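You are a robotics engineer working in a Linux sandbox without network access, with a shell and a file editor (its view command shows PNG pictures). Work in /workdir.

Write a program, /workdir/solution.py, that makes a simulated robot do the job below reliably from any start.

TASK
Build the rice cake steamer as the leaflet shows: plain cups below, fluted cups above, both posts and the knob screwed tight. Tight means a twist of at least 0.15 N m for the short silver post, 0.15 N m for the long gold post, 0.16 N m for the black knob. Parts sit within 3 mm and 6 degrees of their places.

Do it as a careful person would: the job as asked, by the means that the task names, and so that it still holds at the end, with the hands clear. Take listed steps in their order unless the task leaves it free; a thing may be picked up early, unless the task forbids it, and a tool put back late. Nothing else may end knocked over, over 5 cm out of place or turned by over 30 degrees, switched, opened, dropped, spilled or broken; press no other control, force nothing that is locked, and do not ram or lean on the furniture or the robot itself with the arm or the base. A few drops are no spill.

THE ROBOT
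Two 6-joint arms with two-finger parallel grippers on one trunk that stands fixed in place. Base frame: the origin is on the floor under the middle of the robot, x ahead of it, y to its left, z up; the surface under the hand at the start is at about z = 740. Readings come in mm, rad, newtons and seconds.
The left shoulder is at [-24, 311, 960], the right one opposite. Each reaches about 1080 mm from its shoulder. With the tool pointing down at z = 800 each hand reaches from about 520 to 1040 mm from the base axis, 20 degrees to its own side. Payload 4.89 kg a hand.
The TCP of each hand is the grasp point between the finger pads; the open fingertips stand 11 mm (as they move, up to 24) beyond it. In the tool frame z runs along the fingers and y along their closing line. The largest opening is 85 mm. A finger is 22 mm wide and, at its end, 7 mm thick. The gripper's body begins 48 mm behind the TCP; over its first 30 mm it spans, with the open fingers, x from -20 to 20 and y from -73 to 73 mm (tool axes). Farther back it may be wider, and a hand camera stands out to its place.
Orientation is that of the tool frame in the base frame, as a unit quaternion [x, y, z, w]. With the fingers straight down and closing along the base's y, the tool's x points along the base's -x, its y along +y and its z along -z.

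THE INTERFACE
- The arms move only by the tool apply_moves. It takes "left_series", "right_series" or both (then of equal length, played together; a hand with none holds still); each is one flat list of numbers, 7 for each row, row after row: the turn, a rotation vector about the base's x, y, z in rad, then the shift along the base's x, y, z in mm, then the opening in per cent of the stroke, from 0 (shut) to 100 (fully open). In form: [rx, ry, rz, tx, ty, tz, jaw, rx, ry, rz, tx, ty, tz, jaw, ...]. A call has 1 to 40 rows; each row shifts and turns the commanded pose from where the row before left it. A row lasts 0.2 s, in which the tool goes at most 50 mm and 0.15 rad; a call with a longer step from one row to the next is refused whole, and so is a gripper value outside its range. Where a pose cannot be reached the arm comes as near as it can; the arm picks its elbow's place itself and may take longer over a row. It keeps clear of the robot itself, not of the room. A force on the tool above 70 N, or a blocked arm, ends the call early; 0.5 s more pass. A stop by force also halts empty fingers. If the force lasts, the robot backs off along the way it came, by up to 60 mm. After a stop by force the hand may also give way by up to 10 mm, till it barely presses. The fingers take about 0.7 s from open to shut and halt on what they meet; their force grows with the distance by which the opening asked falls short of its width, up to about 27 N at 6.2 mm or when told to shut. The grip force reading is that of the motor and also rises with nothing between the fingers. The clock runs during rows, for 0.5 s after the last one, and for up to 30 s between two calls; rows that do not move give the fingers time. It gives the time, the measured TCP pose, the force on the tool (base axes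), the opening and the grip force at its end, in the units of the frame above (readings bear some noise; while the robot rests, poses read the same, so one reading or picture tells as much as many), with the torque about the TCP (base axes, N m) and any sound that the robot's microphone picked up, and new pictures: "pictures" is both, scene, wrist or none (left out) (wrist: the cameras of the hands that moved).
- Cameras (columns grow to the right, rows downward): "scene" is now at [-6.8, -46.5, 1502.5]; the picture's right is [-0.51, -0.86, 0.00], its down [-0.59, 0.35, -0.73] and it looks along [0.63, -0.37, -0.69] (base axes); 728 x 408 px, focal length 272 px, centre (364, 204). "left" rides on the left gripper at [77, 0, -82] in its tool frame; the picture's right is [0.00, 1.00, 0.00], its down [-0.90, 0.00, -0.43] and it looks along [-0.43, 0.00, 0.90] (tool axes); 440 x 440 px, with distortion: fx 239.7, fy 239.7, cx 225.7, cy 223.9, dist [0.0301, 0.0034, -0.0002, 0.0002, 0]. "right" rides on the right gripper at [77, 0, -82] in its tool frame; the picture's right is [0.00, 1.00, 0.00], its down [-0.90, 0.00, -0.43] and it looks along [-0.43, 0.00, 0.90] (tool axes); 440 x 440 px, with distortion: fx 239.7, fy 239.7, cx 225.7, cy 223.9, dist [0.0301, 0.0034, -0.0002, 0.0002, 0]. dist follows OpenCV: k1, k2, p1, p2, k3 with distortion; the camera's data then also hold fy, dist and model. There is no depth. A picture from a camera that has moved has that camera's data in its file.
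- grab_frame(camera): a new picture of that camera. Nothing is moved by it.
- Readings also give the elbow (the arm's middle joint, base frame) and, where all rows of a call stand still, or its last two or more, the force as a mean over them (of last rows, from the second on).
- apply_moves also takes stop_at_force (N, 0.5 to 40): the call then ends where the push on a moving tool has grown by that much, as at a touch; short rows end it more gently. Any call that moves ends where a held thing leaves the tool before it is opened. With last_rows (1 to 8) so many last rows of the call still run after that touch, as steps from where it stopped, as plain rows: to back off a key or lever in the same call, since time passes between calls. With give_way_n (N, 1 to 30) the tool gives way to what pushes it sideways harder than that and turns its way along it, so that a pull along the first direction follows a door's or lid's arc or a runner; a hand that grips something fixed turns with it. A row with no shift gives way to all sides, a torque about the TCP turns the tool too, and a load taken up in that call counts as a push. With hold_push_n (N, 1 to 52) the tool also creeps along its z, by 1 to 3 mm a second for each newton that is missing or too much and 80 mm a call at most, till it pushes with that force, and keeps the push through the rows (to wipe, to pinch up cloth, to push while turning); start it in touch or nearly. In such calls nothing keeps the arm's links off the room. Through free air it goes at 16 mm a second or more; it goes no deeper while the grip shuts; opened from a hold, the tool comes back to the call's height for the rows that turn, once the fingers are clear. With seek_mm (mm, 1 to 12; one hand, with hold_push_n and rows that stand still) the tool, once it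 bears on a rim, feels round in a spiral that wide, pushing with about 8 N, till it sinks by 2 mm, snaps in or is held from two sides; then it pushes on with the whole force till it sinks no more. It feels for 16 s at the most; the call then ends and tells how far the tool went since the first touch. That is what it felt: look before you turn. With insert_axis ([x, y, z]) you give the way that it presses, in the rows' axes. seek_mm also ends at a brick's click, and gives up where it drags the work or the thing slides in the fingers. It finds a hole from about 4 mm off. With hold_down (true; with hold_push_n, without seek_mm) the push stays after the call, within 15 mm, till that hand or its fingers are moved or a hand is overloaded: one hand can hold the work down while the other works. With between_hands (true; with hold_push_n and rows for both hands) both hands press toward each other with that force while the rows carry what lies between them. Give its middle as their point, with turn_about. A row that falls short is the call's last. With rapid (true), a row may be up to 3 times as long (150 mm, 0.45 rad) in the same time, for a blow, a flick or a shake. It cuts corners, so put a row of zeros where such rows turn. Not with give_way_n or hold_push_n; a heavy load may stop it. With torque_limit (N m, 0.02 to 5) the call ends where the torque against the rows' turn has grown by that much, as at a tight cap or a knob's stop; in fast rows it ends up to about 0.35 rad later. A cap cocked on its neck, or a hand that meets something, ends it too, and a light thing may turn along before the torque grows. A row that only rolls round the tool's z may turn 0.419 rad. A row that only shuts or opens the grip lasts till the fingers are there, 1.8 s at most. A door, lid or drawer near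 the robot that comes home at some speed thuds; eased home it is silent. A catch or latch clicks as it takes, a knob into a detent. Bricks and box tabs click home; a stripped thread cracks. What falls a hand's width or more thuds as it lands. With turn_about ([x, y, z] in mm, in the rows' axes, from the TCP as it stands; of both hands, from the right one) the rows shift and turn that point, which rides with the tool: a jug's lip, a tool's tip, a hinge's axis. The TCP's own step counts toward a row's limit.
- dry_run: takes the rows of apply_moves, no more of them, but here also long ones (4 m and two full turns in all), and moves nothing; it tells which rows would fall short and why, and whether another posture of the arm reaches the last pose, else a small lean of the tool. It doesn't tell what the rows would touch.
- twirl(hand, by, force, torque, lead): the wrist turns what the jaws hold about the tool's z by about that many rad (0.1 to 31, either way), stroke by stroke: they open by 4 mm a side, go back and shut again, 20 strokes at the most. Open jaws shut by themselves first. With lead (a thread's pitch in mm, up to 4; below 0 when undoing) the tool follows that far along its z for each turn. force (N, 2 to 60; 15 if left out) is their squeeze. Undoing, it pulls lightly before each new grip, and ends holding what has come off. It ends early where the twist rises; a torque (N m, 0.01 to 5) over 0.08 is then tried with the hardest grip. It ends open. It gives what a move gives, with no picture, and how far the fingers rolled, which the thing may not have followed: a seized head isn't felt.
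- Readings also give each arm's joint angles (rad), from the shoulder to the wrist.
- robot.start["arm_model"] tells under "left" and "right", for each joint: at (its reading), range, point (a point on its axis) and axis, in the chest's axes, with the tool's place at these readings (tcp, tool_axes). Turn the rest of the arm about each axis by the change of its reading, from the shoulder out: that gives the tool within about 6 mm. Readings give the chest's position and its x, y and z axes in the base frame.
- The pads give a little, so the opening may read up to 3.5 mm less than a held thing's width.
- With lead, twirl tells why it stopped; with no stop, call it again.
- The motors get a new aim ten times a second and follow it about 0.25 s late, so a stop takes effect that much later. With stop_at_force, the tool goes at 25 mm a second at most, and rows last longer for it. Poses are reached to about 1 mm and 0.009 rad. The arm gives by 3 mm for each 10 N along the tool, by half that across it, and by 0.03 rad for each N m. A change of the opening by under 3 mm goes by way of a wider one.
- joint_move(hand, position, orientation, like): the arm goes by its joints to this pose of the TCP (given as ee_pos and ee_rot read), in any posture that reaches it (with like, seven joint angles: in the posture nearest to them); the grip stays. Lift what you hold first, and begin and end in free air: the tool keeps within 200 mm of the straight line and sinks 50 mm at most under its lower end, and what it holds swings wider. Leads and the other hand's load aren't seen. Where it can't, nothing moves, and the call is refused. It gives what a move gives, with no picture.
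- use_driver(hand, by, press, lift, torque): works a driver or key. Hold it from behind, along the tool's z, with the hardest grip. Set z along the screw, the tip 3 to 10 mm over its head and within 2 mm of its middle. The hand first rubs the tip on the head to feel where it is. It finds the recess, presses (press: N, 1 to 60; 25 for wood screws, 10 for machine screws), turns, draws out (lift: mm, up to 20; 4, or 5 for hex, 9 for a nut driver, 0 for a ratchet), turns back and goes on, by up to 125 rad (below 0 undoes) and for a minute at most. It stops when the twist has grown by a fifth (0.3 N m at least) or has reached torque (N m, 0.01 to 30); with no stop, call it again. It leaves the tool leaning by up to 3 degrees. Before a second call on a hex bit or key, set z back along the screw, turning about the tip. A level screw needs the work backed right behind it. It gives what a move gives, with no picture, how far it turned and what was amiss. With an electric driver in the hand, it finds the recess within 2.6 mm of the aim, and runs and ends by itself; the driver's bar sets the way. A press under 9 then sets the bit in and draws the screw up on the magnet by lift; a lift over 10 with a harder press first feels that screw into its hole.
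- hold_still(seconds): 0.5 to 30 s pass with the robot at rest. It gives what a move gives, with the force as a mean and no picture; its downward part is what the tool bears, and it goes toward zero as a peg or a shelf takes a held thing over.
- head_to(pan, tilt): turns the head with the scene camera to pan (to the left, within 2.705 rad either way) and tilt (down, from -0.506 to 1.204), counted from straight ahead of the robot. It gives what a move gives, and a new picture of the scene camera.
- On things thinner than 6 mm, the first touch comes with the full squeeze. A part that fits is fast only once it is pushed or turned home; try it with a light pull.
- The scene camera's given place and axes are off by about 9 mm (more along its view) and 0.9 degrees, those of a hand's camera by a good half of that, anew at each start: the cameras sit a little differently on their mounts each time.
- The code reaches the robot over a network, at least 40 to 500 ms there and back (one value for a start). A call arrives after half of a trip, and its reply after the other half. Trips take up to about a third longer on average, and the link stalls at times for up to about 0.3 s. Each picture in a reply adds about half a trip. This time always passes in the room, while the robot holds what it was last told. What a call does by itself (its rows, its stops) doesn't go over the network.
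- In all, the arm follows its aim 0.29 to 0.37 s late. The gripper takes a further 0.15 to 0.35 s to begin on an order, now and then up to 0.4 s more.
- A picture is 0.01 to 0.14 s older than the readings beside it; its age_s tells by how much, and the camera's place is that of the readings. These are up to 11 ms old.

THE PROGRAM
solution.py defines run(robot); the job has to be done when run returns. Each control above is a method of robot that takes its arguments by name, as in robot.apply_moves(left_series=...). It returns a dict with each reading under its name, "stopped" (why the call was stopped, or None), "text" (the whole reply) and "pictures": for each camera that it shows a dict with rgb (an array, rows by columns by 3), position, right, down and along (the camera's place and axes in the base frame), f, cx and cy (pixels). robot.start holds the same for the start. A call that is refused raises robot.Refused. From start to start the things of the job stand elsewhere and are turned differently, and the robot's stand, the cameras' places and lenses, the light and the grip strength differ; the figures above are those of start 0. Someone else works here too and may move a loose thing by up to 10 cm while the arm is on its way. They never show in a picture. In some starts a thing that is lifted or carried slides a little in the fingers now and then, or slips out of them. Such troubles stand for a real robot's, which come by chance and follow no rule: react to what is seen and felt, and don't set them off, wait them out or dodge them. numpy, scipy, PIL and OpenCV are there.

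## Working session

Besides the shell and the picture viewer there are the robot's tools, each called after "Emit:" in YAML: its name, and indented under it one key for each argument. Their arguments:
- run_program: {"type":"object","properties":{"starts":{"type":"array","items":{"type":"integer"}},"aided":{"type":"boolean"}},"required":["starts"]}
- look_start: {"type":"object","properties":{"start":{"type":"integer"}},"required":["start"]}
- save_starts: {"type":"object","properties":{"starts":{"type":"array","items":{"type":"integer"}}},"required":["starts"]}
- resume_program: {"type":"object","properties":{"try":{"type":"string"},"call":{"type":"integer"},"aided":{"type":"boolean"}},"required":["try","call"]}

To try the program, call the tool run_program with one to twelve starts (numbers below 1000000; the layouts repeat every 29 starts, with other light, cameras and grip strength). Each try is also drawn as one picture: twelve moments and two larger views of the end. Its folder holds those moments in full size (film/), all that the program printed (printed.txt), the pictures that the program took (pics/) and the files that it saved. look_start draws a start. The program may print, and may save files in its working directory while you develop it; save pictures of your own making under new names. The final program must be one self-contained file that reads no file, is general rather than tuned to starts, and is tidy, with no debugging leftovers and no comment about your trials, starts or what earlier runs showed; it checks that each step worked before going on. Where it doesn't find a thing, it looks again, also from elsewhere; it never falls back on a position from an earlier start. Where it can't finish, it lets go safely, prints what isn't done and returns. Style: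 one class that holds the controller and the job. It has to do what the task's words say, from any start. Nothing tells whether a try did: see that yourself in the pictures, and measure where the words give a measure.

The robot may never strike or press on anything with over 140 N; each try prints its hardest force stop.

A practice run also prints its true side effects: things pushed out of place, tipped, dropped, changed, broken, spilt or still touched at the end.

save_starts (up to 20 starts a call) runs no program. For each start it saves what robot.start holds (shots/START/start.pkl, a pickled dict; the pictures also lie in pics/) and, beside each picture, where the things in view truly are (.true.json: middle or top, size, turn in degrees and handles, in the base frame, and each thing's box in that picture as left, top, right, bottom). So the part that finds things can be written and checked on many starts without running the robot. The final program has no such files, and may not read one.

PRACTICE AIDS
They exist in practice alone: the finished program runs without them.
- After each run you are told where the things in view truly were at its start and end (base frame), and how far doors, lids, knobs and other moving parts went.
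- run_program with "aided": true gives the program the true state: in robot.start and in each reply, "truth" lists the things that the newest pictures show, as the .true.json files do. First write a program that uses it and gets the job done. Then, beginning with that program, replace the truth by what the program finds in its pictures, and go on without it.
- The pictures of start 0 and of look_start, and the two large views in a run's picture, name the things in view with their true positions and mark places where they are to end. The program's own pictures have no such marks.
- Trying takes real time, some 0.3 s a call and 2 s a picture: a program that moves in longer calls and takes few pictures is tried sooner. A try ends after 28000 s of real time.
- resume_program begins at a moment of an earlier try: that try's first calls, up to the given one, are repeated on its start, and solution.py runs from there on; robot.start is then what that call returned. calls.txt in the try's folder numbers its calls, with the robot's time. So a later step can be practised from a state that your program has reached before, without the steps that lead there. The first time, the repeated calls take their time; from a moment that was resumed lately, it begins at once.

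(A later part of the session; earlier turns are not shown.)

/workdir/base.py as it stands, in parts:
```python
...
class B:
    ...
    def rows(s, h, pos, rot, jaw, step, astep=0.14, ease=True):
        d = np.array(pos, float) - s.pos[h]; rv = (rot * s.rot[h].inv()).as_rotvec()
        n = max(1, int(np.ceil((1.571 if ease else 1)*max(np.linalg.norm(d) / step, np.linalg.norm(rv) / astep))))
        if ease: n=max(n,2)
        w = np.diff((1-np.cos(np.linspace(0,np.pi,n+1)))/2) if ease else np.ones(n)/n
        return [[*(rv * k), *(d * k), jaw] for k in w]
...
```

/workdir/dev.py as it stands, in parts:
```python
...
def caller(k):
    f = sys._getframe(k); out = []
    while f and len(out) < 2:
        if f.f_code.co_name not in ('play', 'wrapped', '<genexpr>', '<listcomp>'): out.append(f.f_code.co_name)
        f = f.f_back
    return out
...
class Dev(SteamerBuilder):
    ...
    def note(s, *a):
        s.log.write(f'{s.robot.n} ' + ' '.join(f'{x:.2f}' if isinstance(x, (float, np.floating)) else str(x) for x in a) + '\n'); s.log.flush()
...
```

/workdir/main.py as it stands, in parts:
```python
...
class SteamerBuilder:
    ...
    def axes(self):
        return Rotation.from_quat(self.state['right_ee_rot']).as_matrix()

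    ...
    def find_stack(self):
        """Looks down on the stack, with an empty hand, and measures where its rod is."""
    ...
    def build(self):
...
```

Emit:
run_program:
  starts: [100,101,102,103,104,105,106,107,108,109]

```text
start 100: the program ran to its end; ended at 918 s after 479 calls; force stops 0; side effects: none; picture: runs/035_start100/film.png
truly, at the start (base frame, mm): steamer water pan middle [728.0, -498.0, 770.0], turned -131.0 degrees; red spacer middle [721.0, -304.0, 752.0], turned -89.0 degrees; five-hole plate middle [898.0, -382.0, 748.0], turned -135.0 degrees; plain silver cup middle [536.0, -379.0, 753.0], turned -178.0 degrees; plain silver cup middle [493.0, -447.0, 753.0], turned -104.0 degrees; plain silver cup middle [429.0, -493.0, 753.0], turned 163.0 degrees; plain silver cup middle [342.0, -591.0, 753.0], turned -29.0 degrees; plain silver cup middle [367.0, -671.0, 753.0], turned -54.0 degrees; five-hole plate middle [849.0, -191.0, 748.0], turned -110.0 degrees; fluted gold cup middle [581.0, -460.0, 753.0], turned -137.0 degrees; fluted gold cup middle [493.0, -560.0, 753.0], turned 169.0 degrees; fluted gold cup middle [439.0, -776.0, 753.0], turned -159.0 degrees; fluted gold cup middle [298.0, -702.0, 753.0], turned 140.0 degrees; fluted gold cup middle [430.0, -607.0, 753.0], turned -134.0 degrees; cone drip cover middle [595.0, -650.0, 759.0], turned 135.0 degrees; short silver post middle [660.0, -396.0, 771.0], turned -140.0 degrees
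truly, at the end (base frame, mm): steamer water pan middle [737.0, -498.0, 770.0], turned -132.0 degrees; red spacer middle [736.0, -498.0, 760.0], turned -91.0 degrees; five-hole plate middle [738.0, -498.0, 830.0], turned -178.0 degrees; plain silver cup middle [688.0, -517.0, 774.0], turned -123.0 degrees; plain silver cup middle [705.0, -458.0, 775.0], turned -70.0 degrees; five-hole plate middle [737.0, -498.0, 780.0], turned -105.0 degrees; fluted gold cup middle [689.0, -516.0, 825.0], turned -82.0 degrees; fluted gold cup middle [706.0, -457.0, 824.0], turned -175.0 degrees; cone drip cover middle [738.0, -498.0, 879.0], turned 117.0 degrees; short silver post middle [737.0, -498.0, 819.0], turned -141.0 degrees; long gold post middle [737.0, -498.0, 874.0], turned -117.0 degrees; black knob middle [737.0, -498.0, 910.0], turned 79.0 degrees; leaflet middle [892.0, -659.0, 873.0], turned -135.0 degrees
The steamer is built.

start 101: the program ran to its end; ended at 1251 s after 552 calls; force stops 0; side effects: none; picture: runs/035_start101/film.png
truly, at the start (base frame, mm): steamer water pan middle [780.0, -468.0, 770.0], turned -136.0 degrees; red spacer middle [800.0, -316.0, 752.0], turned -103.0 degrees; five-hole plate middle [953.0, -320.0, 748.0], turned -136.0 degrees; plain silver cup middle [571.0, -356.0, 753.0], turned -44.0 degrees; plain silver cup middle [523.0, -410.0, 753.0], turned 121.0 degrees; plain silver cup middle [449.0, -480.0, 753.0], turned 155.0 degrees; plain silver cup middle [320.0, -626.0, 753.0], turned 123.0 degrees; plain silver cup middle [376.0, -536.0, 753.0], turned -172.0 degrees; five-hole plate middle [862.0, -104.0, 748.0], turned -17.0 degrees; fluted gold cup middle [660.0, -276.0, 753.0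], turned -25.0 degrees; fluted gold cup middle [575.0, -481.0, 753.0], turned -147.0 degrees; fluted gold cup middle [524.0, -780.0, 753.0], turned 77.0 degrees; fluted gold cup middle [487.0, -554.0, 753.0], turned 167.0 degrees; fluted gold cup middle [411.0, -694.0, 753.0], turned -150.0 degrees; cone drip cover middle [626.0, -633.0, 759.0], turned 135.0 degrees; short silver post middle [748.0, -201.0, 771.0], turned -25.0 degrees
truly, at the end (base frame, mm): steamer water pan middle [784.0, -469.0, 770.0], turned -141.0 degrees; five-hole plate middle [785.0, -469.0, 830.0], turned -156.0 degrees; plain silver cup middle [741.0, -441.0, 775.0], turned -45.0 degrees; plain silver cup middle [744.0, -502.0, 773.0], turned 159.0 degrees; plain silver cup middle [798.0, -419.0, 775.0], turned 114.0 degrees; five-hole plate middle [784.0, -469.0, 780.0], turned -15.0 degrees; fluted gold cup middle [806.0, -517.0, 824.0], turned -63.0 degrees; fluted gold cup middle [796.0, -418.0, 823.0], turned 168.0 degrees; fluted gold cup middle [740.0, -443.0, 825.0], turned 77.0 degrees; cone drip cover middle [785.0, -469.0, 879.0], turned 120.0 degrees; short silver post middle [784.0, -469.0, 819.0], turned -46.0 degrees; long gold post middle [784.0, -469.0, 874.0], turned 67.0 degrees; black knob middle [784.0, -469.0, 910.0], turned -160.0 degrees; leaflet middle [928.0, -623.0, 873.0], turned -135.0 degrees
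Setback: the fluted cup slipped out of the fingers.
The steamer is built.

start 102: the program ran to its end; ended at 865 s after 446 calls; force stops 0; side effects: none; picture: runs/035_start102/film.png
truly, at the start (base frame, mm): steamer water pan middle [771.0, -478.0, 770.0], turned -136.0 degrees; red spacer middle [743.0, -307.0, 752.0], turned 8.0 degrees; five-hole plate middle [933.0, -346.0, 748.0], turned -135.0 degrees; plain silver cup middle [526.0, -539.0, 753.0], turned -9.0 degrees; plain silver cup middle [520.0, -419.0, 753.0], turned 143.0 degrees; plain silver cup middle [438.0, -578.0, 753.0], turned -139.0 degrees; plain silver cup middle [530.0, -820.0, 753.0], turned -69.0 degrees; plain silver cup middle [346.0, -566.0, 753.0], turned -65.0 degrees; five-hole plate middle [884.0, -156.0, 748.0], turned -110.0 degrees; fluted gold cup middle [636.0, -430.0, 753.0], turned 130.0 degrees; fluted gold cup middle [577.0, -465.0, 753.0], turned 139.0 degrees; fluted gold cup middle [457.0, -494.0, 753.0], turned 89.0 degrees; fluted gold cup middle [293.0, -625.0, 753.0], turned -64.0 degrees; fluted gold cup middle [470.0, -725.0, 753.0], turned 120.0 degrees; cone drip cover middle [626.0, -644.0, 759.0], turned 137.0 degrees; short silver post middle [686.0, -241.0, 771.0], turned 162.0 degrees
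truly, at the end (base frame, mm): steamer water pan middle [777.0, -474.0, 770.0], turned -140.0 degrees; red spacer middle [777.0, -474.0, 760.0], turned 9.0 degrees; five-hole plate middle [777.0, -474.0, 830.0], turned -112.0 degrees; plain silver cup middle [751.0, -429.0, 774.0], turned -33.0 degrees; plain silver cup middle [725.0, -485.0, 774.0], turned -23.0 degrees; five-hole plate middle [776.0, -475.0, 780.0], turned -114.0 degrees; fluted gold cup middle [727.0, -487.0, 825.0], turned 176.0 degrees; fluted gold cup middle [750.0, -430.0, 823.0], turned 92.0 degrees; cone drip cover middle [777.0, -474.0, 879.0], turned 124.0 degrees; long gold post middle [777.0, -474.0, 874.0], turned -31.0 degrees; black knob middle [777.0, -474.0, 910.0], turned -143.0 degrees; leaflet middle [911.0, -640.0, 873.0], turned -134.0 degrees
The steamer is built.

start 103: the program ran to its end; ended at 949 s after 469 calls; force stops 0; side effects: none; picture: runs/035_start103/film.png
truly, at the start (base frame, mm): steamer water pan middle [782.0, -470.0, 770.0], turned -133.0 degrees; red spacer middle [669.0, -377.0, 752.0], turned 18.0 degrees; five-hole plate middle [932.0, -340.0, 748.0], turned -129.0 degrees; plain silver cup middle [795.0, -289.0, 753.0], turned -94.0 degrees; plain silver cup middle [716.0, -320.0, 753.0], turned -53.0 degrees; plain silver cup middle [509.0, -435.0, 753.0], turned -172.0 degrees; plain silver cup middle [488.0, -556.0, 753.0], turned -39.0 degrees; plain silver cup middle [338.0, -596.0, 753.0], turned 171.0 degrees; five-hole plate middle [868.0, -145.0, 748.0], turned -136.0 degrees; fluted gold cup middle [620.0, -401.0, 753.0], turned 135.0 degrees; fluted gold cup middle [582.0, -474.0, 753.0], turned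 151.0 degrees; fluted gold cup middle [406.0, -529.0, 753.0], turned 164.0 degrees; fluted gold cup middle [475.0, -709.0, 753.0], turned 119.0 degrees; fluted gold cup middle [422.0, -641.0, 753.0], turned -171.0 degrees; cone drip cover middle [622.0, -616.0, 759.0], turned 133.0 degrees; short silver post middle [746.0, -208.0, 771.0], turned -63.0 degrees
truly, at the end (base frame, mm): steamer water pan middle [786.0, -475.0, 770.0], turned -140.0 degrees; red spacer middle [786.0, -475.0, 760.0], turned -30.0 degrees; five-hole plate middle [787.0, -475.0, 830.0], turned -148.0 degrees; plain silver cup middle [738.0, -453.0, 773.0], turned -85.0 degrees; plain silver cup middle [751.0, -513.0, 775.0], turned 32.0 degrees; plain silver cup middle [792.0, -423.0, 775.0], turned 121.0 degrees; five-hole plate middle [786.0, -475.0, 780.0], turned -151.0 degrees; fluted gold cup middle [738.0, -456.0, 825.0], turned 144.0 degrees; cone drip cover middle [787.0, -475.0, 879.0], turned 116.0 degrees; short silver post middle [786.0, -475.0, 819.0], turned -81.0 degrees; long gold post middle [786.0, -475.0, 874.0], turned 105.0 degrees; black knob middle [786.0, -475.0, 910.0], turned 120.0 degrees; leaflet middle [987.0, -567.0, 873.0], turned -134.0 degrees
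Setback: the silver post has shifted in the fingers.
Setback: the silver post has shifted in the fingers.
The steamer is built.

start 104: the program ran to its end; ended at 1028 s after 481 calls; force stops 0; side effects: none; picture: runs/035_start104/film.png
truly, at the start (base frame, mm): steamer water pan middle [788.0, -464.0, 770.0], turned -139.0 degrees; red spacer middle [702.0, -216.0, 752.0], turned -51.0 degrees; five-hole plate middle [933.0, -346.0, 748.0], turned -135.0 degrees; plain silver cup middle [526.0, -427.0, 753.0], turned 139.0 degrees; plain silver cup middle [637.0, -314.0, 753.0], turned 97.0 degrees; plain silver cup middle [427.0, -514.0, 753.0], turned 152.0 degrees; plain silver cup middle [410.0, -617.0, 753.0], turned -104.0 degrees; plain silver cup middle [326.0, -588.0, 753.0], turned -144.0 degrees; five-hole plate middle [876.0, -117.0, 748.0], turned 89.0 degrees; fluted gold cup middle [617.0, -409.0, 753.0], turned 132.0 degrees; fluted gold cup middle [568.0, -361.0, 753.0], turned 164.0 degrees; fluted gold cup middle [500.0, -557.0, 753.0], turned 139.0 degrees; fluted gold cup middle [344.0, -681.0, 753.0], turned -53.0 degrees; fluted gold cup middle [493.0, -701.0, 753.0], turned 118.0 degrees; cone drip cover middle [628.0, -625.0, 759.0], turned 127.0 degrees; short silver post middle [686.0, -261.0, 771.0], turned 52.0 degrees
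truly, at the end (base frame, mm): steamer water pan middle [782.0, -467.0, 770.0], turned -142.0 degrees; red spacer middle [783.0, -467.0, 760.0], turned 3.0 degrees; five-hole plate middle [782.0, -467.0, 830.0], turned -135.0 degrees; plain silver cup middle [776.0, -415.0, 775.0], turned 86.0 degrees; plain silver cup middle [757.0, -512.0, 774.0], turned 7.0 degrees; plain silver cup middle [731.0, -456.0, 773.0], turned -41.0 degrees; five-hole plate middle [782.0, -466.0, 780.0], turned 79.0 degrees; fluted gold cup middle [730.0, -459.0, 825.0], turned -176.0 degrees; fluted gold cup middle [773.0, -416.0, 825.0], turned 57.0 degrees; cone drip cover middle [782.0, -467.0, 879.0], turned 122.0 degrees; short silver post middle [782.0, -467.0, 819.0], turned -2.0 degrees; black knob middle [782.0, -467.0, 910.0], turned -56.0 degrees; leaflet middle [928.0, -623.0, 873.0], turned -135.0 degrees
truly, parts that move: mailer left inner wall turns from 90 (shut) to 0 (open) degrees: -0 at the start, -0 to -0 on the way, -0 at the end; mailer left wall top turns from 90 (shut) to 0 (open) degrees: -0 at the start, -0 to -0 on the way, -0 at the end
Setback: the plain cup has shifted in the fingers.
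The steamer is built.

start 105: the program ran to its end; ended at 821 s after 424 calls; force stops 0; side effects: none; picture: runs/035_start105/film.png
truly, at the start (base frame, mm): steamer water pan middle [767.0, -463.0, 770.0], turned -135.0 degrees; red spacer middle [632.0, -310.0, 752.0], turned 106.0 degrees; five-hole plate middle [933.0, -346.0, 748.0], turned -135.0 degrees; plain silver cup middle [570.0, -363.0, 753.0], turned -149.0 degrees; plain silver cup middle [585.0, -477.0, 753.0], turned -55.0 degrees; plain silver cup middle [451.0, -443.0, 753.0], turned -12.0 degrees; plain silver cup middle [414.0, -547.0, 753.0], turned 136.0 degrees; plain silver cup middle [339.0, -609.0, 753.0], turned -89.0 degrees; five-hole plate middle [860.0, -108.0, 748.0], turned 173.0 degrees; fluted gold cup middle [632.0, -420.0, 753.0], turned 135.0 degrees; fluted gold cup middle [511.0, -567.0, 753.0], turned -176.0 degrees; fluted gold cup middle [551.0, -799.0, 753.0], turned -42.0 degrees; fluted gold cup middle [440.0, -656.0, 753.0], turned -38.0 degrees; fluted gold cup middle [512.0, -721.0, 753.0], turned 83.0 degrees; cone drip cover middle [627.0, -636.0, 759.0], turned 136.0 degrees; short silver post middle [717.0, -242.0, 771.0], turned 85.0 degrees
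truly, at the end (base frame, mm): steamer water pan middle [769.0, -465.0, 770.0], turned -139.0 degrees; red spacer middle [770.0, -464.0, 760.0], turned 101.0 degrees; five-hole plate middle [769.0, -465.0, 830.0], turned -119.0 degrees; plain silver cup middle [748.0, -417.0, 775.0], turned 137.0 degrees; plain silver cup middle [717.0, -470.0, 775.0], turned -47.0 degrees; five-hole plate middle [769.0, -465.0, 780.0], turned 168.0 degrees; fluted gold cup middle [759.0, -516.0, 825.0], turned 93.0 degrees; fluted gold cup middle [718.0, -471.0, 825.0], turned -3.0 degrees; fluted gold cup middle [747.0, -417.0, 824.0], turned 50.0 degrees; cone drip cover middle [770.0, -465.0, 879.0], turned 131.0 degrees; black knob middle [769.0, -465.0, 910.0], turned -141.0 degrees; leaflet middle [937.0, -617.0, 873.0], turned -134.0 degrees
truly, parts that move: mailer left inner wall turns from 90 (shut) to 0 (open) degrees: -0 at the start, -0 to -0 on the way, -0 at the end
The steamer is built.

start 106: the program ran to its end; ended at 934 s after 455 calls; force stops 0; side effects: none; picture: runs/035_start106/film.png
truly, at the start (base frame, mm): steamer water pan middle [767.0, -460.0, 770.0], turned 132.0 degrees; red spacer middle [789.0, -285.0, 752.0], turned 138.0 degrees; five-hole plate middle [925.0, -352.0, 748.0], turned -134.0 degrees; plain silver cup middle [589.0, -485.0, 753.0], turned -142.0 degrees; plain silver cup middle [451.0, -505.0, 753.0], turned -50.0 degrees; plain silver cup middle [535.0, -422.0, 753.0], turned -165.0 degrees; plain silver cup middle [428.0, -701.0, 753.0], turned 174.0 degrees; plain silver cup middle [310.0, -585.0, 753.0], turned -151.0 degrees; five-hole plate middle [832.0, -121.0, 748.0], turned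 164.0 degrees; fluted gold cup middle [661.0, -230.0, 753.0], turned -134.0 degrees; fluted gold cup middle [738.0, -247.0, 753.0], turned 34.0 degrees; fluted gold cup middle [498.0, -554.0, 753.0], turned 53.0 degrees; fluted gold cup middle [537.0, -737.0, 753.0], turned 135.0 degrees; fluted gold cup middle [441.0, -598.0, 753.0], turned -164.0 degrees; cone drip cover middle [628.0, -629.0, 759.0], turned 134.0 degrees; short silver post middle [1011.0, -198.0, 771.0], turned -5.0 degrees
truly, at the end (base frame, mm): steamer water pan middle [770.0, -459.0, 770.0], turned 129.0 degrees; five-hole plate middle [771.0, -458.0, 830.0], turned -121.0 degrees; plain silver cup middle [718.0, -462.0, 775.0], turned -109.0 degrees; plain silver cup middle [758.0, -509.0, 775.0], turned 122.0 degrees; plain silver cup middle [750.0, -410.0, 774.0], turned 140.0 degrees; five-hole plate middle [770.0, -458.0, 780.0], turned 167.0 degrees; fluted gold cup middle [759.0, -509.0, 825.0], turned -122.0 degrees; fluted gold cup middle [719.0, -463.0, 824.0], turned 68.0 degrees; fluted gold cup middle [750.0, -411.0, 825.0], turned 98.0 degrees; cone drip cover middle [770.0, -458.0, 879.0], turned 118.0 degrees; short silver post middle [770.0, -459.0, 819.0], turned -3.0 degrees; long gold post middle [770.0, -459.0, 874.0], turned 40.0 degrees; black knob middle [770.0, -459.0, 910.0], turned -31.0 degrees; leaflet middle [928.0, -623.0, 873.0], turned -135.0 degrees
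truly, parts that move: mailer left inner wall turns from 90 (shut) to 0 (open) degrees: -0 at the start, -0 to -0 on the way, -0 at the end
Setback: the silver post has shifted in the fingers.
The steamer is built.

start 107: the program ran to its end; ended at 1079 s after 446 calls; force stops 0; side effects: none; picture: runs/035_start107/film.png
truly, at the start (base frame, mm): steamer water pan middle [778.0, -480.0, 770.0], turned -131.0 degrees; red spacer middle [681.0, -241.0, 752.0], turned 115.0 degrees; five-hole plate middle [933.0, -346.0, 748.0], turned -135.0 degrees; plain silver cup middle [711.0, -178.0, 753.0], turned -102.0 degrees; plain silver cup middle [515.0, -419.0, 753.0], turned 97.0 degrees; plain silver cup middle [438.0, -494.0, 753.0], turned -164.0 degrees; plain silver cup middle [359.0, -678.0, 753.0], turned 45.0 degrees; plain silver cup middle [378.0, -595.0, 753.0], turned -55.0 degrees; five-hole plate middle [876.0, -143.0, 748.0], turned 140.0 degrees; fluted gold cup middle [629.0, -326.0, 753.0], turned -147.0 degrees; fluted gold cup middle [604.0, -402.0, 753.0], turned 146.0 degrees; fluted gold cup middle [550.0, -521.0, 753.0], turned 156.0 degrees; fluted gold cup middle [483.0, -589.0, 753.0], turned -71.0 degrees; fluted gold cup middle [506.0, -744.0, 753.0], turned 130.0 degrees; cone drip cover middle [629.0, -640.0, 759.0], turned 133.0 degrees; short silver post middle [1095.0, -308.0, 771.0], turned -61.0 degrees
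truly, at the end (base frame, mm): steamer water pan middle [776.0, -478.0, 770.0], turned -135.0 degrees; red spacer middle [775.0, -478.0, 760.0], turned 157.0 degrees; five-hole plate middle [776.0, -477.0, 830.0], turned -152.0 degrees; plain silver cup middle [729.0, -455.0, 775.0], turned -96.0 degrees; plain silver cup middle [739.0, -515.0, 775.0], turned 172.0 degrees; plain silver cup middle [784.0, -427.0, 775.0], turned -23.0 degrees; five-hole plate middle [776.0, -478.0, 780.0], turned 135.0 degrees; fluted gold cup middle [729.0, -455.0, 823.0], turned -145.0 degrees; fluted gold cup middle [740.0, -515.0, 823.0], turned -134.0 degrees; cone drip cover middle [776.0, -478.0, 879.0], turned 126.0 degrees; short silver post middle [776.0, -478.0, 819.0], turned -74.0 degrees; black knob middle [776.0, -478.0, 910.0], turned -40.0 degrees; leaflet middle [928.0, -623.0, 873.0], turned -135.0 degrees
The steamer is built.

start 108: the program ran to its end; ended at 468 s after 220 calls; force stops 0; side effects: none; picture: runs/035_start108/film.png
truly, at the start (base frame, mm): steamer water pan middle [776.0, -461.0, 770.0], turned -132.0 degrees; red spacer middle [528.0, -431.0, 752.0], turned -53.0 degrees; five-hole plate middle [946.0, -330.0, 748.0], turned -136.0 degrees; plain silver cup middle [606.0, -343.0, 753.0], turned 25.0 degrees; plain silver cup middle [636.0, -265.0, 753.0], turned 20.0 degrees; plain silver cup middle [472.0, -456.0, 753.0], turned 152.0 degrees; plain silver cup middle [466.0, -578.0, 753.0], turned 147.0 degrees; plain silver cup middle [338.0, -606.0, 753.0], turned 83.0 degrees; five-hole plate middle [873.0, -105.0, 748.0], turned -33.0 degrees; fluted gold cup middle [818.0, -287.0, 753.0], turned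 122.0 degrees; fluted gold cup middle [587.0, -469.0, 753.0], turned -61.0 degrees; fluted gold cup middle [421.0, -738.0, 753.0], turned -170.0 degrees; fluted gold cup middle [542.0, -523.0, 753.0], turned -137.0 degrees; fluted gold cup middle [511.0, -772.0, 753.0], turned 142.0 degrees; cone drip cover middle [621.0, -637.0, 759.0], turned 135.0 degrees; short silver post middle [793.0, -224.0, 771.0], turned 42.0 degrees
truly, at the end (base frame, mm): steamer water pan middle [777.0, -460.0, 770.0], turned -133.0 degrees; five-hole plate middle [946.0, -330.0, 748.0], turned -136.0 degrees; plain silver cup middle [606.0, -343.0, 753.0], turned 25.0 degrees; plain silver cup middle [636.0, -265.0, 753.0], turned 20.0 degrees; plain silver cup middle [472.0, -456.0, 753.0], turned 152.0 degrees; plain silver cup middle [466.0, -578.0, 753.0], turned 147.0 degrees; five-hole plate middle [777.0, -460.0, 780.0], turned -33.0 degrees; fluted gold cup middle [818.0, -287.0, 753.0], turned 122.0 degrees; fluted gold cup middle [587.0, -469.0, 753.0], turned -61.0 degrees; fluted gold cup middle [421.0, -738.0, 753.0], turned -170.0 degrees; fluted gold cup middle [542.0, -523.0, 753.0], turned -137.0 degrees; fluted gold cup middle [511.0, -772.0, 753.0], turned 142.0 degrees; cone drip cover middle [621.0, -637.0, 759.0], turned 135.0 degrees; short silver post middle [777.0, -460.0, 819.0], turned 107.0 degrees; long gold post middle [693.0, -315.0, 776.0], turned -124.0 degrees; black knob middle [737.0, -263.0, 752.0], turned -67.0 degrees
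Setback: the silver post has shifted in the fingers.
Setback: the silver post has shifted in the fingers.
Setback: row 1 steps farther than a row can; nothing moved.
Given up: no silver post could be picked up. Not done: silver post, plain cup, plate, gold post, fluted cup, cover, knob.

start 109: the program ran to its end; ended at 402 s after 201 calls; force stops 0; side effects: none; picture: runs/035_start109/film.png
truly, at the start (base frame, mm): steamer water pan middle [765.0, -487.0, 770.0], turned -133.0 degrees; red spacer middle [722.0, -225.0, 752.0], turned 155.0 degrees; five-hole plate middle [933.0, -346.0, 748.0], turned -135.0 degrees; plain silver cup middle [624.0, -345.0, 753.0], turned -137.0 degrees; plain silver cup middle [496.0, -442.0, 753.0], turned -102.0 degrees; plain silver cup middle [313.0, -624.0, 753.0], turned 164.0 degrees; plain silver cup middle [427.0, -504.0, 753.0], turned 84.0 degrees; plain silver cup middle [380.0, -710.0, 753.0], turned 125.0 degrees; five-hole plate middle [865.0, -142.0, 748.0], turned -51.0 degrees; fluted gold cup middle [555.0, -368.0, 753.0], turned -45.0 degrees; fluted gold cup middle [583.0, -465.0, 753.0], turned 148.0 degrees; fluted gold cup middle [509.0, -542.0, 753.0], turned 164.0 degrees; fluted gold cup middle [362.0, -561.0, 753.0], turned -2.0 degrees; fluted gold cup middle [453.0, -590.0, 753.0], turned -32.0 degrees; cone drip cover middle [620.0, -626.0, 759.0], turned 130.0 degrees; short silver post middle [745.0, -329.0, 771.0], turned -1.0 degrees
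truly, at the end (base frame, mm): steamer water pan middle [767.0, -486.0, 770.0], turned -134.0 degrees; five-hole plate middle [933.0, -346.0, 748.0], turned -135.0 degrees; plain silver cup middle [624.0, -345.0, 753.0], turned -137.0 degrees; plain silver cup middle [496.0, -442.0, 753.0], turned -102.0 degrees; plain silver cup middle [427.0, -504.0, 753.0], turned 84.0 degrees; plain silver cup middle [380.0, -710.0, 753.0], turned 125.0 degrees; five-hole plate middle [767.0, -486.0, 780.0], turned -57.0 degrees; fluted gold cup middle [555.0, -368.0, 753.0], turned -45.0 degrees; fluted gold cup middle [583.0, -465.0, 753.0], turned 148.0 degrees; fluted gold cup middle [509.0, -542.0, 753.0], turned 164.0 degrees; fluted gold cup middle [453.0, -590.0, 753.0], turned -32.0 degrees; cone drip cover middle [620.0, -626.0, 759.0], turned 130.0 degrees; short silver post middle [767.0, -486.0, 819.0], turned -27.0 degrees; long gold post middle [694.0, -362.0, 776.0], turned 148.0 degrees; black knob middle [662.0, -404.0, 752.0], turned 50.0 degrees; mailer left lid wing middle [307.0, -968.0, 741.0], turned to 0.0 degrees (shut 90.0, open 0.0)
truly, parts that move: mailer left inner wall turns from 90 (shut) to 0 (open) degrees: -0 at the start, -0 to -0 on the way, -0 at the end; mailer left back ear turns from 90 (shut) to 0 (open) degrees: 0 at the start, 0 to 0 on the way, 0 at the end; mailer left lid wing turns from 90 (shut) to 0 (open) degrees: 0 at the start, 0 to 0 on the way, 0 at the end
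Setback: the silver post has shifted in the fingers.
Setback: row 1 steps farther than a row can; nothing moved.
Given up: no silver post could be picked up. Not done: silver post, plain cup, plate, gold post, fluted cup, cover, knob.
```

```bash
cd /workdir && ls runs/035_start109; cat runs/035_start109/printed.txt; grep -n -i -B14 -A4 'refus\|farther' runs/035_start109/calls.txt | cut -c1-260 | head -60; sed -n '85,125p' runs/035_start109/calls.txt | cut -c1-220; grep -l 'farther' runs/*/printed.txt
```

```text
calls.txt
film
film.png
pics
printed.txt
solution.py
Setback: the silver post has shifted in the fingers.
Setback: row 1 steps farther than a row can; nothing moved.
Given up: no silver post could be picked up. Not done: silver post, plain cup, plate, gold post, fluted cup, cover, knob.
85 160.0 s apply_moves
86 161.8 s apply_moves
87 164.4 s apply_moves
88 166.3 s apply_moves
89 169.8 s apply_moves
90 171.1 s apply_moves
91 175.6 s apply_moves
92 177.4 s apply_moves
93 180.8 s apply_moves
94 182.2 s apply_moves
95 186.6 s apply_moves
96 188.4 s apply_moves
97 191.9 s apply_moves
98 193.5 s apply_moves
99 197.9 s apply_moves
100 199.1 s apply_moves
101 202.5 s apply_moves
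102 204.3 s apply_moves
103 208.7 s apply_moves
104 210.6 s apply_moves
105 214.0 s apply_moves
106 215.3 s apply_moves
107 217.1 s apply_moves
108 218.1 s apply_moves
109 219.1 s apply_moves
110 220.1 s apply_moves
111 221.1 s apply_moves
112 222.1 s apply_moves
113 223.1 s apply_moves
114 224.1 s apply_moves
115 225.1 s apply_moves
116 226.1 s apply_moves
117 227.1 s apply_moves
118 228.1 s apply_moves
119 229.1 s apply_moves
120 230.2 s apply_moves
121 231.1 s apply_moves
122 232.5 s apply_moves
123 234.7 s apply_moves
124 236.1 s apply_moves
125 237.1 s apply_moves
runs/029_start3/printed.txt
runs/035_start108/printed.txt
runs/035_start109/printed.txt
```

```bash
cd /workdir && sed -n '125,140p' runs/035_start109/calls.txt | tr '\n' ';'; echo; sed -n '120,160p' runs/035_start108/calls.txt | sed 's/apply_moves//' | tr '\n' ';'; echo; cat runs/029_start3/printed.txt; grep -n -B8 'WITHDRAW' runs/029_start3/log.txt | cut -c1-230 | tail -40; diff <(sed -n '/def tighten/,/def run_down/p' runs/032_start3/solution.py) <(sed -n '/def tighten/,/def run_down/p' main.py)
```

```text
125 237.1 s apply_moves;126 238.0 s apply_moves;127 239.1 s apply_moves;128 240.1 s apply_moves;129 241.2 s apply_moves;130 242.2 s apply_moves;131 243.2 s apply_moves;132 245.3 s apply_moves;133 246.3 s apply_moves;134 247.9 s apply_moves;135 248.9 s apply_moves;136 249.9 s apply_moves;137 250.9 s apply_moves;138 251.9 s apply_moves;139 253.3 s apply_moves;140 255.6 s apply_moves;
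120 240.1 s ;121 244.6 s ;122 246.5 s ;123 250.0 s ;124 251.5 s ;125 256.0 s ;126 257.5 s ;127 261.0 s ;128 262.5 s ;129 267.0 s ;130 269.4 s ;131 272.9 s ;132 274.4 s ;133 278.9 s ;134 280.9 s ;135 284.4 s ;136 285.9 s ;137 287.7 s ;138 288.9 s ;139 290.0 s ;140 291.1 s ;141 292.2 s ;142 293.5 s ;143 294.6 s ;144 295.7 s ;145 296.8 s ;146 297.9 s ;147 299.0 s ;148 300.5 s ;149 302.6 s ;150 304.3 s ;151 305.4 s ;152 306.4 s ;153 307.5 s ;154 308.6 s ;155 309.7 s ;156 311.1 s ;157 312.2 s ;158 314.2 s ;159 316.7 s ;160 323.0 s ;
Setback: row 1 steps farther than a row can; nothing moved.
Setback: row 1 steps farther than a row can; nothing moved.
Setback: row 1 steps farther than a row can; nothing moved.
Setback: row 1 steps farther than a row can; nothing moved.
Setback: row 1 steps farther than a row can; nothing moved.
Setback: row 1 steps farther than a row can; nothing moved.
Given up: the setbacks do not end. Not done: fluted cup, cover, knob.
396-340 fit bring_over 0.93 d 1.51 grow 0.00
397-  #341 t=777.5 move<hold_over rows=7  p=[781.7, -439.8, 866.5] F=[0.6, 0.4, -0.9] Tz=-0.02 w=43.5 g=28.3 q7=1.59 
398-  #342 t=779.0 shift<hold_over rows=2  p=[782.8, -437.7, 866.7] F=[0.0, -0.4, -1.2] Tz=-0.03 w=43.5 g=27.8 q7=1.593 
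399-  #343 t=781.9 shift<lower rows=9 {'stop_at_force': 3} p=[783.0, -436.9, 853.3] F=[-0.5, -1.4, 1.1] Tz=0.02 w=43.5 g=27.7 q7=1.595 
400-343 lower fluted cup 1.70
401-  #345 t=784.2 let_go<place_cup rows=3 {'turn_about': [0, 0, -25.0]} p=[786.1, -440.0, 853.8] F=[-0.6, -1.1, -0.3] Tz=-0.02 w=43.5 g=27.7 q7=1.55 
402-  #346 t=785.8 grip<let_go rows=1  p=[786.1, -439.9, 854.1] F=[-0.8, -0.3, -0.5] Tz=-0.02 w=59.9 g=0.1 q7=1.55 
403-  #347 t=788.1 shift<let_go rows=6  p=[785.3, -439.7, 894.7] F=[0.3, -0.6, -0.5] Tz=0.01 w=59.9 g=0.0 q7=1.552 
404:347 WITHDRAW
405-  #349 t=792.1 shift<withdraw rows=9  p=[785.9, -440.4, 951.1] F=[0.2, -0.6, -0.9] Tz=0.0 w=59.9 g=0.1 q7=1.55 
406:349 WITHDRAW
407-  #351 t=795.3 shift<withdraw rows=2  p=[786.0, -440.5, 952.0] F=[-0.1, -0.1, 0.1] Tz=0.01 w=85.1 g=0.0 q7=1.55 
408:351 WITHDRAW
409-  #353 t=797.9 shift<withdraw rows=2  p=[786.0, -440.5, 952.0] F=[0.9, -0.1, -0.4] Tz=-0.03 w=85.1 g=0.1 q7=1.55 
410:353 WITHDRAW
411-  #355 t=800.5 shift<withdraw rows=2  p=[786.0, -440.5, 952.0] F=[0.3, 0.1, 1.3] Tz=0.0 w=85.1 g=0.1 q7=1.55 
412:355 WITHDRAW
413-  #357 t=803.0 shift<withdraw rows=2  p=[786.0, -440.5, 952.0] F=[0.6, 0.7, -0.4] Tz=0.02 w=85.1 g=0.0 q7=1.55 
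414:357 WITHDRAW
19c19,20
<                 hindered = bool(self.roll(-min(ROLL_RANGE - wrist, run - 0.4 - turned), 0.3, hold_push_n=5, torque_limit=0.14))
---
>                 stroke = min(ROLL_RANGE - wrist, run - 0.4 - turned)
>                 hindered = bool(self.roll(-stroke, 0.3, hold_push_n=5, torque_limit=0.14))
28,39d28
<     def tighten(s, name, seat):
<         s.tw, s.turned = [], 0.0; r = super().tighten(name, seat); s.note('TIGHT' if r else 'NOT TIGHT', name, s.turned, 'z', s.tcp[2] - s.table - seat - KINDS[name].grasp, s.tw); return r
<     def roll(s, angle, *a, **k):
<         b = s.angles[0]; r = super().roll(angle, *a, **k)
<         if 'hold_push_n' in k: s.turned += b - s.angles[0]
<         if 'hold_down' in k: s.tw.append(int(round(100 * s.state['right_wrist_torque'][2])))
<         elif r: s.tw.append('stop')
<         return r
< def run(robot):
<     d = Dev(robot)
<     try: d.build(); d.find_stack()
<     except Exception: print(traceback.format_exc()[-900:])
```

```bash
cd /workdir && cat > exp8.py <<'EOF'

class Exp(Dev):
    def play(s, rows, **k):
        try: return super().play(rows, **k)
        except s.robot.Refused as e:
            s.note('REFUSED', caller(1), len(rows), [round(float(v), 3) for v in rows[0]], 'tool z', [round(float(v), 4) for v in s.axes[:, 2]], e); raise
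    def fill(s, *a):
        for row in ([0,0,.41,0,0,0],[0,0,.41,0,0,.5],[0,0,.41,0,0,1],[0,0,.41,0,0,1.5],[0,0,.41,0,0,2.5],[0,0,.2,0,0,2.5],[.01,0,.3,0,0,0],[.02,0,.3,0,0,0],[.04,0,.3,0,0,0]):
            try: s.play([np.array(row) * np.sign(s.state['right_joint angles'][6])]); s.note('OK', row)
            except s.robot.Refused: pass
        raise LookupError('end')
def run(robot):
    d = Exp(robot)
    try: d.build(); d.find_stack()
    except Exception: print(traceback.format_exc()[-900:])
EOF
cat main.py dev.py exp8.py > solution.py
```

```text
(no output)
```

Emit:
run_program:
  starts: [108,109]
  aided: true

```text
start 108: the program ran to its end; ended at 392 s after 181 calls; force stops 0; side effects: none; picture: runs/036_start108/film.png
truly, at the start (base frame, mm): steamer water pan middle [776.0, -461.0, 770.0], turned -132.0 degrees; red spacer middle [528.0, -431.0, 752.0], turned -53.0 degrees; five-hole plate middle [946.0, -330.0, 748.0], turned -136.0 degrees; plain silver cup middle [606.0, -343.0, 753.0], turned 25.0 degrees; plain silver cup middle [636.0, -265.0, 753.0], turned 20.0 degrees; plain silver cup middle [472.0, -456.0, 753.0], turned 152.0 degrees; plain silver cup middle [466.0, -578.0, 753.0], turned 147.0 degrees; plain silver cup middle [338.0, -606.0, 753.0], turned 83.0 degrees; five-hole plate middle [873.0, -105.0, 748.0], turned -33.0 degrees; fluted gold cup middle [818.0, -287.0, 753.0], turned 122.0 degrees; fluted gold cup middle [587.0, -469.0, 753.0], turned -61.0 degrees; fluted gold cup middle [421.0, -738.0, 753.0], turned -170.0 degrees; fluted gold cup middle [542.0, -523.0, 753.0], turned -137.0 degrees; fluted gold cup middle [511.0, -772.0, 753.0], turned 142.0 degrees; cone drip cover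 middle [621.0, -637.0, 759.0], turned 135.0 degrees; short silver post middle [793.0, -224.0, 771.0], turned 42.0 degrees
truly, at the end (base frame, mm): steamer water pan middle [779.0, -461.0, 770.0], turned -133.0 degrees; five-hole plate middle [946.0, -330.0, 748.0], turned -136.0 degrees; plain silver cup middle [606.0, -343.0, 753.0], turned 25.0 degrees; plain silver cup middle [636.0, -265.0, 753.0], turned 20.0 degrees; plain silver cup middle [472.0, -456.0, 753.0], turned 152.0 degrees; five-hole plate middle [780.0, -461.0, 780.0], turned -35.0 degrees; fluted gold cup middle [818.0, -287.0, 753.0], turned 122.0 degrees; fluted gold cup middle [587.0, -469.0, 753.0], turned -61.0 degrees; fluted gold cup middle [421.0, -738.0, 753.0], turned -170.0 degrees; fluted gold cup middle [542.0, -523.0, 753.0], turned -137.0 degrees; fluted gold cup middle [511.0, -772.0, 753.0], turned 142.0 degrees; cone drip cover middle [621.0, -637.0, 759.0], turned 135.0 degrees; short silver post middle [779.0, -461.0, 819.0], turned 29.0 degrees; long gold post middle [693.0, -315.0, 776.0], turned -124.0 degrees; black knob middle [737.0, -263.0, 752.0], turned -67.0 degrees; leaflet middle [942.0, -611.0, 873.0], turned -135.0 degrees
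Setback: row 1 steps farther than a row can; nothing moved.
Given up: no silver post could be picked up. Not done: silver post, plain cup, plate, gold post, fluted cup, cover, knob.

start 109: the program ran to its end; ended at 376 s after 183 calls; force stops 0; side effects: none; picture: runs/036_start109/film.png
truly, at the start (base frame, mm): steamer water pan middle [765.0, -487.0, 770.0], turned -133.0 degrees; red spacer middle [722.0, -225.0, 752.0], turned 155.0 degrees; five-hole plate middle [933.0, -346.0, 748.0], turned -135.0 degrees; plain silver cup middle [624.0, -345.0, 753.0], turned -137.0 degrees; plain silver cup middle [496.0, -442.0, 753.0], turned -102.0 degrees; plain silver cup middle [313.0, -624.0, 753.0], turned 164.0 degrees; plain silver cup middle [427.0, -504.0, 753.0], turned 84.0 degrees; plain silver cup middle [380.0, -710.0, 753.0], turned 125.0 degrees; five-hole plate middle [865.0, -142.0, 748.0], turned -51.0 degrees; fluted gold cup middle [555.0, -368.0, 753.0], turned -45.0 degrees; fluted gold cup middle [583.0, -465.0, 753.0], turned 148.0 degrees; fluted gold cup middle [509.0, -542.0, 753.0], turned 164.0 degrees; fluted gold cup middle [362.0, -561.0, 753.0], turned -2.0 degrees; fluted gold cup middle [453.0, -590.0, 753.0], turned -32.0 degrees; cone drip cover middle [620.0, -626.0, 759.0], turned 130.0 degrees; short silver post middle [745.0, -329.0, 771.0], turned -1.0 degrees
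truly, at the end (base frame, mm): steamer water pan middle [767.0, -489.0, 770.0], turned -134.0 degrees; five-hole plate middle [933.0, -346.0, 748.0], turned -135.0 degrees; plain silver cup middle [624.0, -345.0, 753.0], turned -137.0 degrees; plain silver cup middle [496.0, -442.0, 753.0], turned -102.0 degrees; plain silver cup middle [313.0, -624.0, 753.0], turned 164.0 degrees; plain silver cup middle [380.0, -710.0, 753.0], turned 125.0 degrees; five-hole plate middle [767.0, -489.0, 780.0], turned -57.0 degrees; fluted gold cup middle [555.0, -368.0, 753.0], turned -45.0 degrees; fluted gold cup middle [583.0, -465.0, 753.0], turned 148.0 degrees; cone drip cover middle [620.0, -626.0, 759.0], turned 130.0 degrees; short silver post middle [767.0, -489.0, 819.0], turned -36.0 degrees; long gold post middle [694.0, -362.0, 776.0], turned 148.0 degrees; black knob middle [662.0, -404.0, 752.0], turned 50.0 degrees; leaflet middle [928.0, -623.0, 873.0], turned -135.0 degrees
truly, parts that move: mailer left inner wall turns from 90 (shut) to 0 (open) degrees: -0 at the start, -0 to -0 on the way, -0 at the end; mailer left back ear turns from 90 (shut) to 0 (open) degrees: 0 at the start, 0 to 0 on the way, 0 at the end
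Setback: row 1 steps farther than a row can; nothing moved.
Given up: no silver post could be picked up. Not done: silver post, plain cup, plate, gold post, fluted cup, cover, knob.
```

```bash
cd /workdir && for r in runs/036_start108 runs/036_start109; do echo == $r; grep -v '^  #' $r/log.txt | grep 'REFUSED\|OK\|TIGHT\|check_hold' | cut -c1-260; grep '^  #' $r/log.txt | grep 'tighten\|regrip' | tail -42 | sed -E "s/'hold_push_n': //; s/, 'hold_down': True//; s/ rows=/ r/; s/ t=[0-9.]+//; s/<tighten//" | cut -c1-130; done
```

```text
== runs/036_start108
34 fit check_hold 0.92 d 1.30 grow 0.00 spacer tilt 1.12 true 0.19
49 fit check_hold 0.90 d 0.53 grow 0.00 plate tilt 0.11 true 0.95
64 fit check_hold 0.70 d 2.45 grow 0.00 silver post tilt 0.66 true 0.06
115 REFUSED ['roll', 'roll'] 2 [0.0, 0.0, 0.262, 0.0, 0.0, 3.949] tool z [-0.0055, -0.0014, -1.0] row 1 steps farther than a row can; nothing moved
  #68 grip<regrip r1  p=[777.4, -460.4, 823.6] F=[-0.6, -0.1, -0.2] Tz=0.0 w=31.7 g=0.0 q7=2.85 
  #70 grip<regrip r1  p=[778.0, -460.6, 822.8] F=[-0.5, -0.5, 0.1] Tz=-0.01 w=22.1 g=21.1 q7=-2.389 
  #72 grip<regrip r1  p=[779.0, -460.5, 821.8] F=[0.6, -0.4, -0.1] Tz=0.0 w=31.0 g=0.1 q7=2.855 
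  #74 grip<regrip r1  p=[778.7, -460.4, 823.1] F=[0.6, -0.3, 0.6] Tz=-0.02 w=21.6 g=20.4 q7=-2.381 
  #76 grip<regrip r1  p=[778.3, -460.3, 822.2] F=[-0.1, -0.1, 0.2] Tz=0.01 w=31.6 g=0.1 q7=2.845 
  #78 grip<regrip r1  p=[778.7, -460.9, 822.0] F=[0.1, 0.5, 0.1] Tz=0.03 w=21.8 g=20.9 q7=-2.389 
  #80 grip<regrip r1  p=[778.8, -460.9, 821.0] F=[-0.3, -0.6, -0.2] Tz=-0.01 w=31.9 g=0.1 q7=2.85 
  #82 grip<regrip r1  p=[778.4, -460.3, 819.5] F=[0.1, 0.2, -0.6] Tz=0.02 w=22.1 g=21.0 q7=-2.389 
  #84 grip<regrip r1  p=[778.4, -460.6, 818.7] F=[-0.1, -0.1, 0.2] Tz=0.0 w=31.2 g=0.1 q7=2.859 
  #86 grip<regrip r1  p=[779.0, -461.0, 818.9] F=[0.7, 0.5, 0.6] Tz=0.03 w=21.5 g=20.5 q7=-2.384 
  #100 grip<regrip r1  p=[779.2, -460.9, 810.5] F=[-0.3, -0.1, 0.2] Tz=0.02 w=32.2 g=0.0 q7=-0.131 
  #102 grip<regrip r1  p=[778.8, -461.6, 818.1] F=[-0.3, 0.1, -0.6] Tz=-0.05 w=21.6 g=20.7 q7=-2.744 
  #110 grip<regrip r1  p=[778.2, -461.4, 809.4] F=[0.2, 0.3, 0.2] Tz=0.03 w=32.0 g=0.0 q7=-2.402 
  #112 grip<regrip r1  p=[779.4, -460.8, 816.5] F=[-0.7, 0.9, -0.2] Tz=-0.02 w=21.9 g=20.9 q7=-2.4 
  #115 grip<regrip r1  p=[779.6, -461.3, 809.1] F=[-0.3, 0.0, 0.2] Tz=0.0 w=31.3 g=0.0 q7=-2.3 
== runs/036_start109
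34 fit check_hold 0.90 d 0.82 grow 0.00 spacer tilt 1.49 true 0.11
49 fit check_hold 0.91 d 0.34 grow 0.00 plate tilt 0.45 true 0.05
66 fit check_hold 0.77 d 3.87 grow 0.00 silver post tilt 0.79 true 0.53
117 REFUSED ['roll', 'roll'] 2 [0.0, 0.0, 0.262, 0.0, 0.0, 4.126] tool z [0.0014, -0.0084, -1.0] row 1 steps farther than a row can; nothing moved
  #70 grip<regrip r1  p=[767.0, -489.2, 823.9] F=[-0.9, -0.6, 0.0] Tz=0.01 w=32.0 g=0.1 q7=2.862 
  #72 grip<regrip r1  p=[767.1, -489.5, 822.0] F=[-0.3, 0.4, 1.5] Tz=0.01 w=21.4 g=21.9 q7=-2.381 
  #74 grip<regrip r1  p=[766.7, -489.7, 821.6] F=[0.0, 0.2, -0.4] Tz=0.03 w=31.2 g=0.0 q7=2.848 
  #76 grip<regrip r1  p=[766.5, -489.7, 821.7] F=[0.7, 0.5, -0.2] Tz=0.02 w=21.7 g=22.0 q7=-2.389 
  #78 grip<regrip r1  p=[766.5, -489.7, 820.6] F=[0.5, -0.5, -0.1] Tz=-0.01 w=31.9 g=0.0 q7=2.852 
  #80 grip<regrip r1  p=[767.1, -488.8, 820.8] F=[-1.1, -0.3, 0.7] Tz=-0.02 w=21.6 g=21.7 q7=-2.379 
  #82 grip<regrip r1  p=[766.9, -488.4, 820.1] F=[0.0, 0.1, 0.4] Tz=-0.01 w=31.9 g=0.0 q7=2.847 
  #84 grip<regrip r1  p=[767.4, -488.9, 820.7] F=[-0.2, -0.9, 0.8] Tz=0.02 w=21.4 g=21.8 q7=-2.393 
  #86 grip<regrip r1  p=[767.6, -488.8, 820.0] F=[1.0, -0.4, -0.3] Tz=0.0 w=31.2 g=0.2 q7=2.855 
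  #88 grip<regrip r1  p=[766.9, -489.2, 819.7] F=[0.5, -0.2, 1.1] Tz=-0.02 w=21.4 g=21.5 q7=-2.384 
  #106 grip<regrip r1  p=[766.5, -488.5, 810.0] F=[0.2, 0.2, 0.2] Tz=-0.01 w=31.2 g=0.1 q7=-0.044 
  #108 grip<regrip r1  p=[767.2, -489.3, 817.7] F=[-1.2, -0.3, 0.5] Tz=-0.04 w=21.7 g=21.8 q7=-2.662 
  #117 grip<regrip r1  p=[766.8, -489.5, 809.0] F=[-0.1, 0.0, -0.6] Tz=-0.01 w=31.7 g=0.1 q7=-2.189 
```

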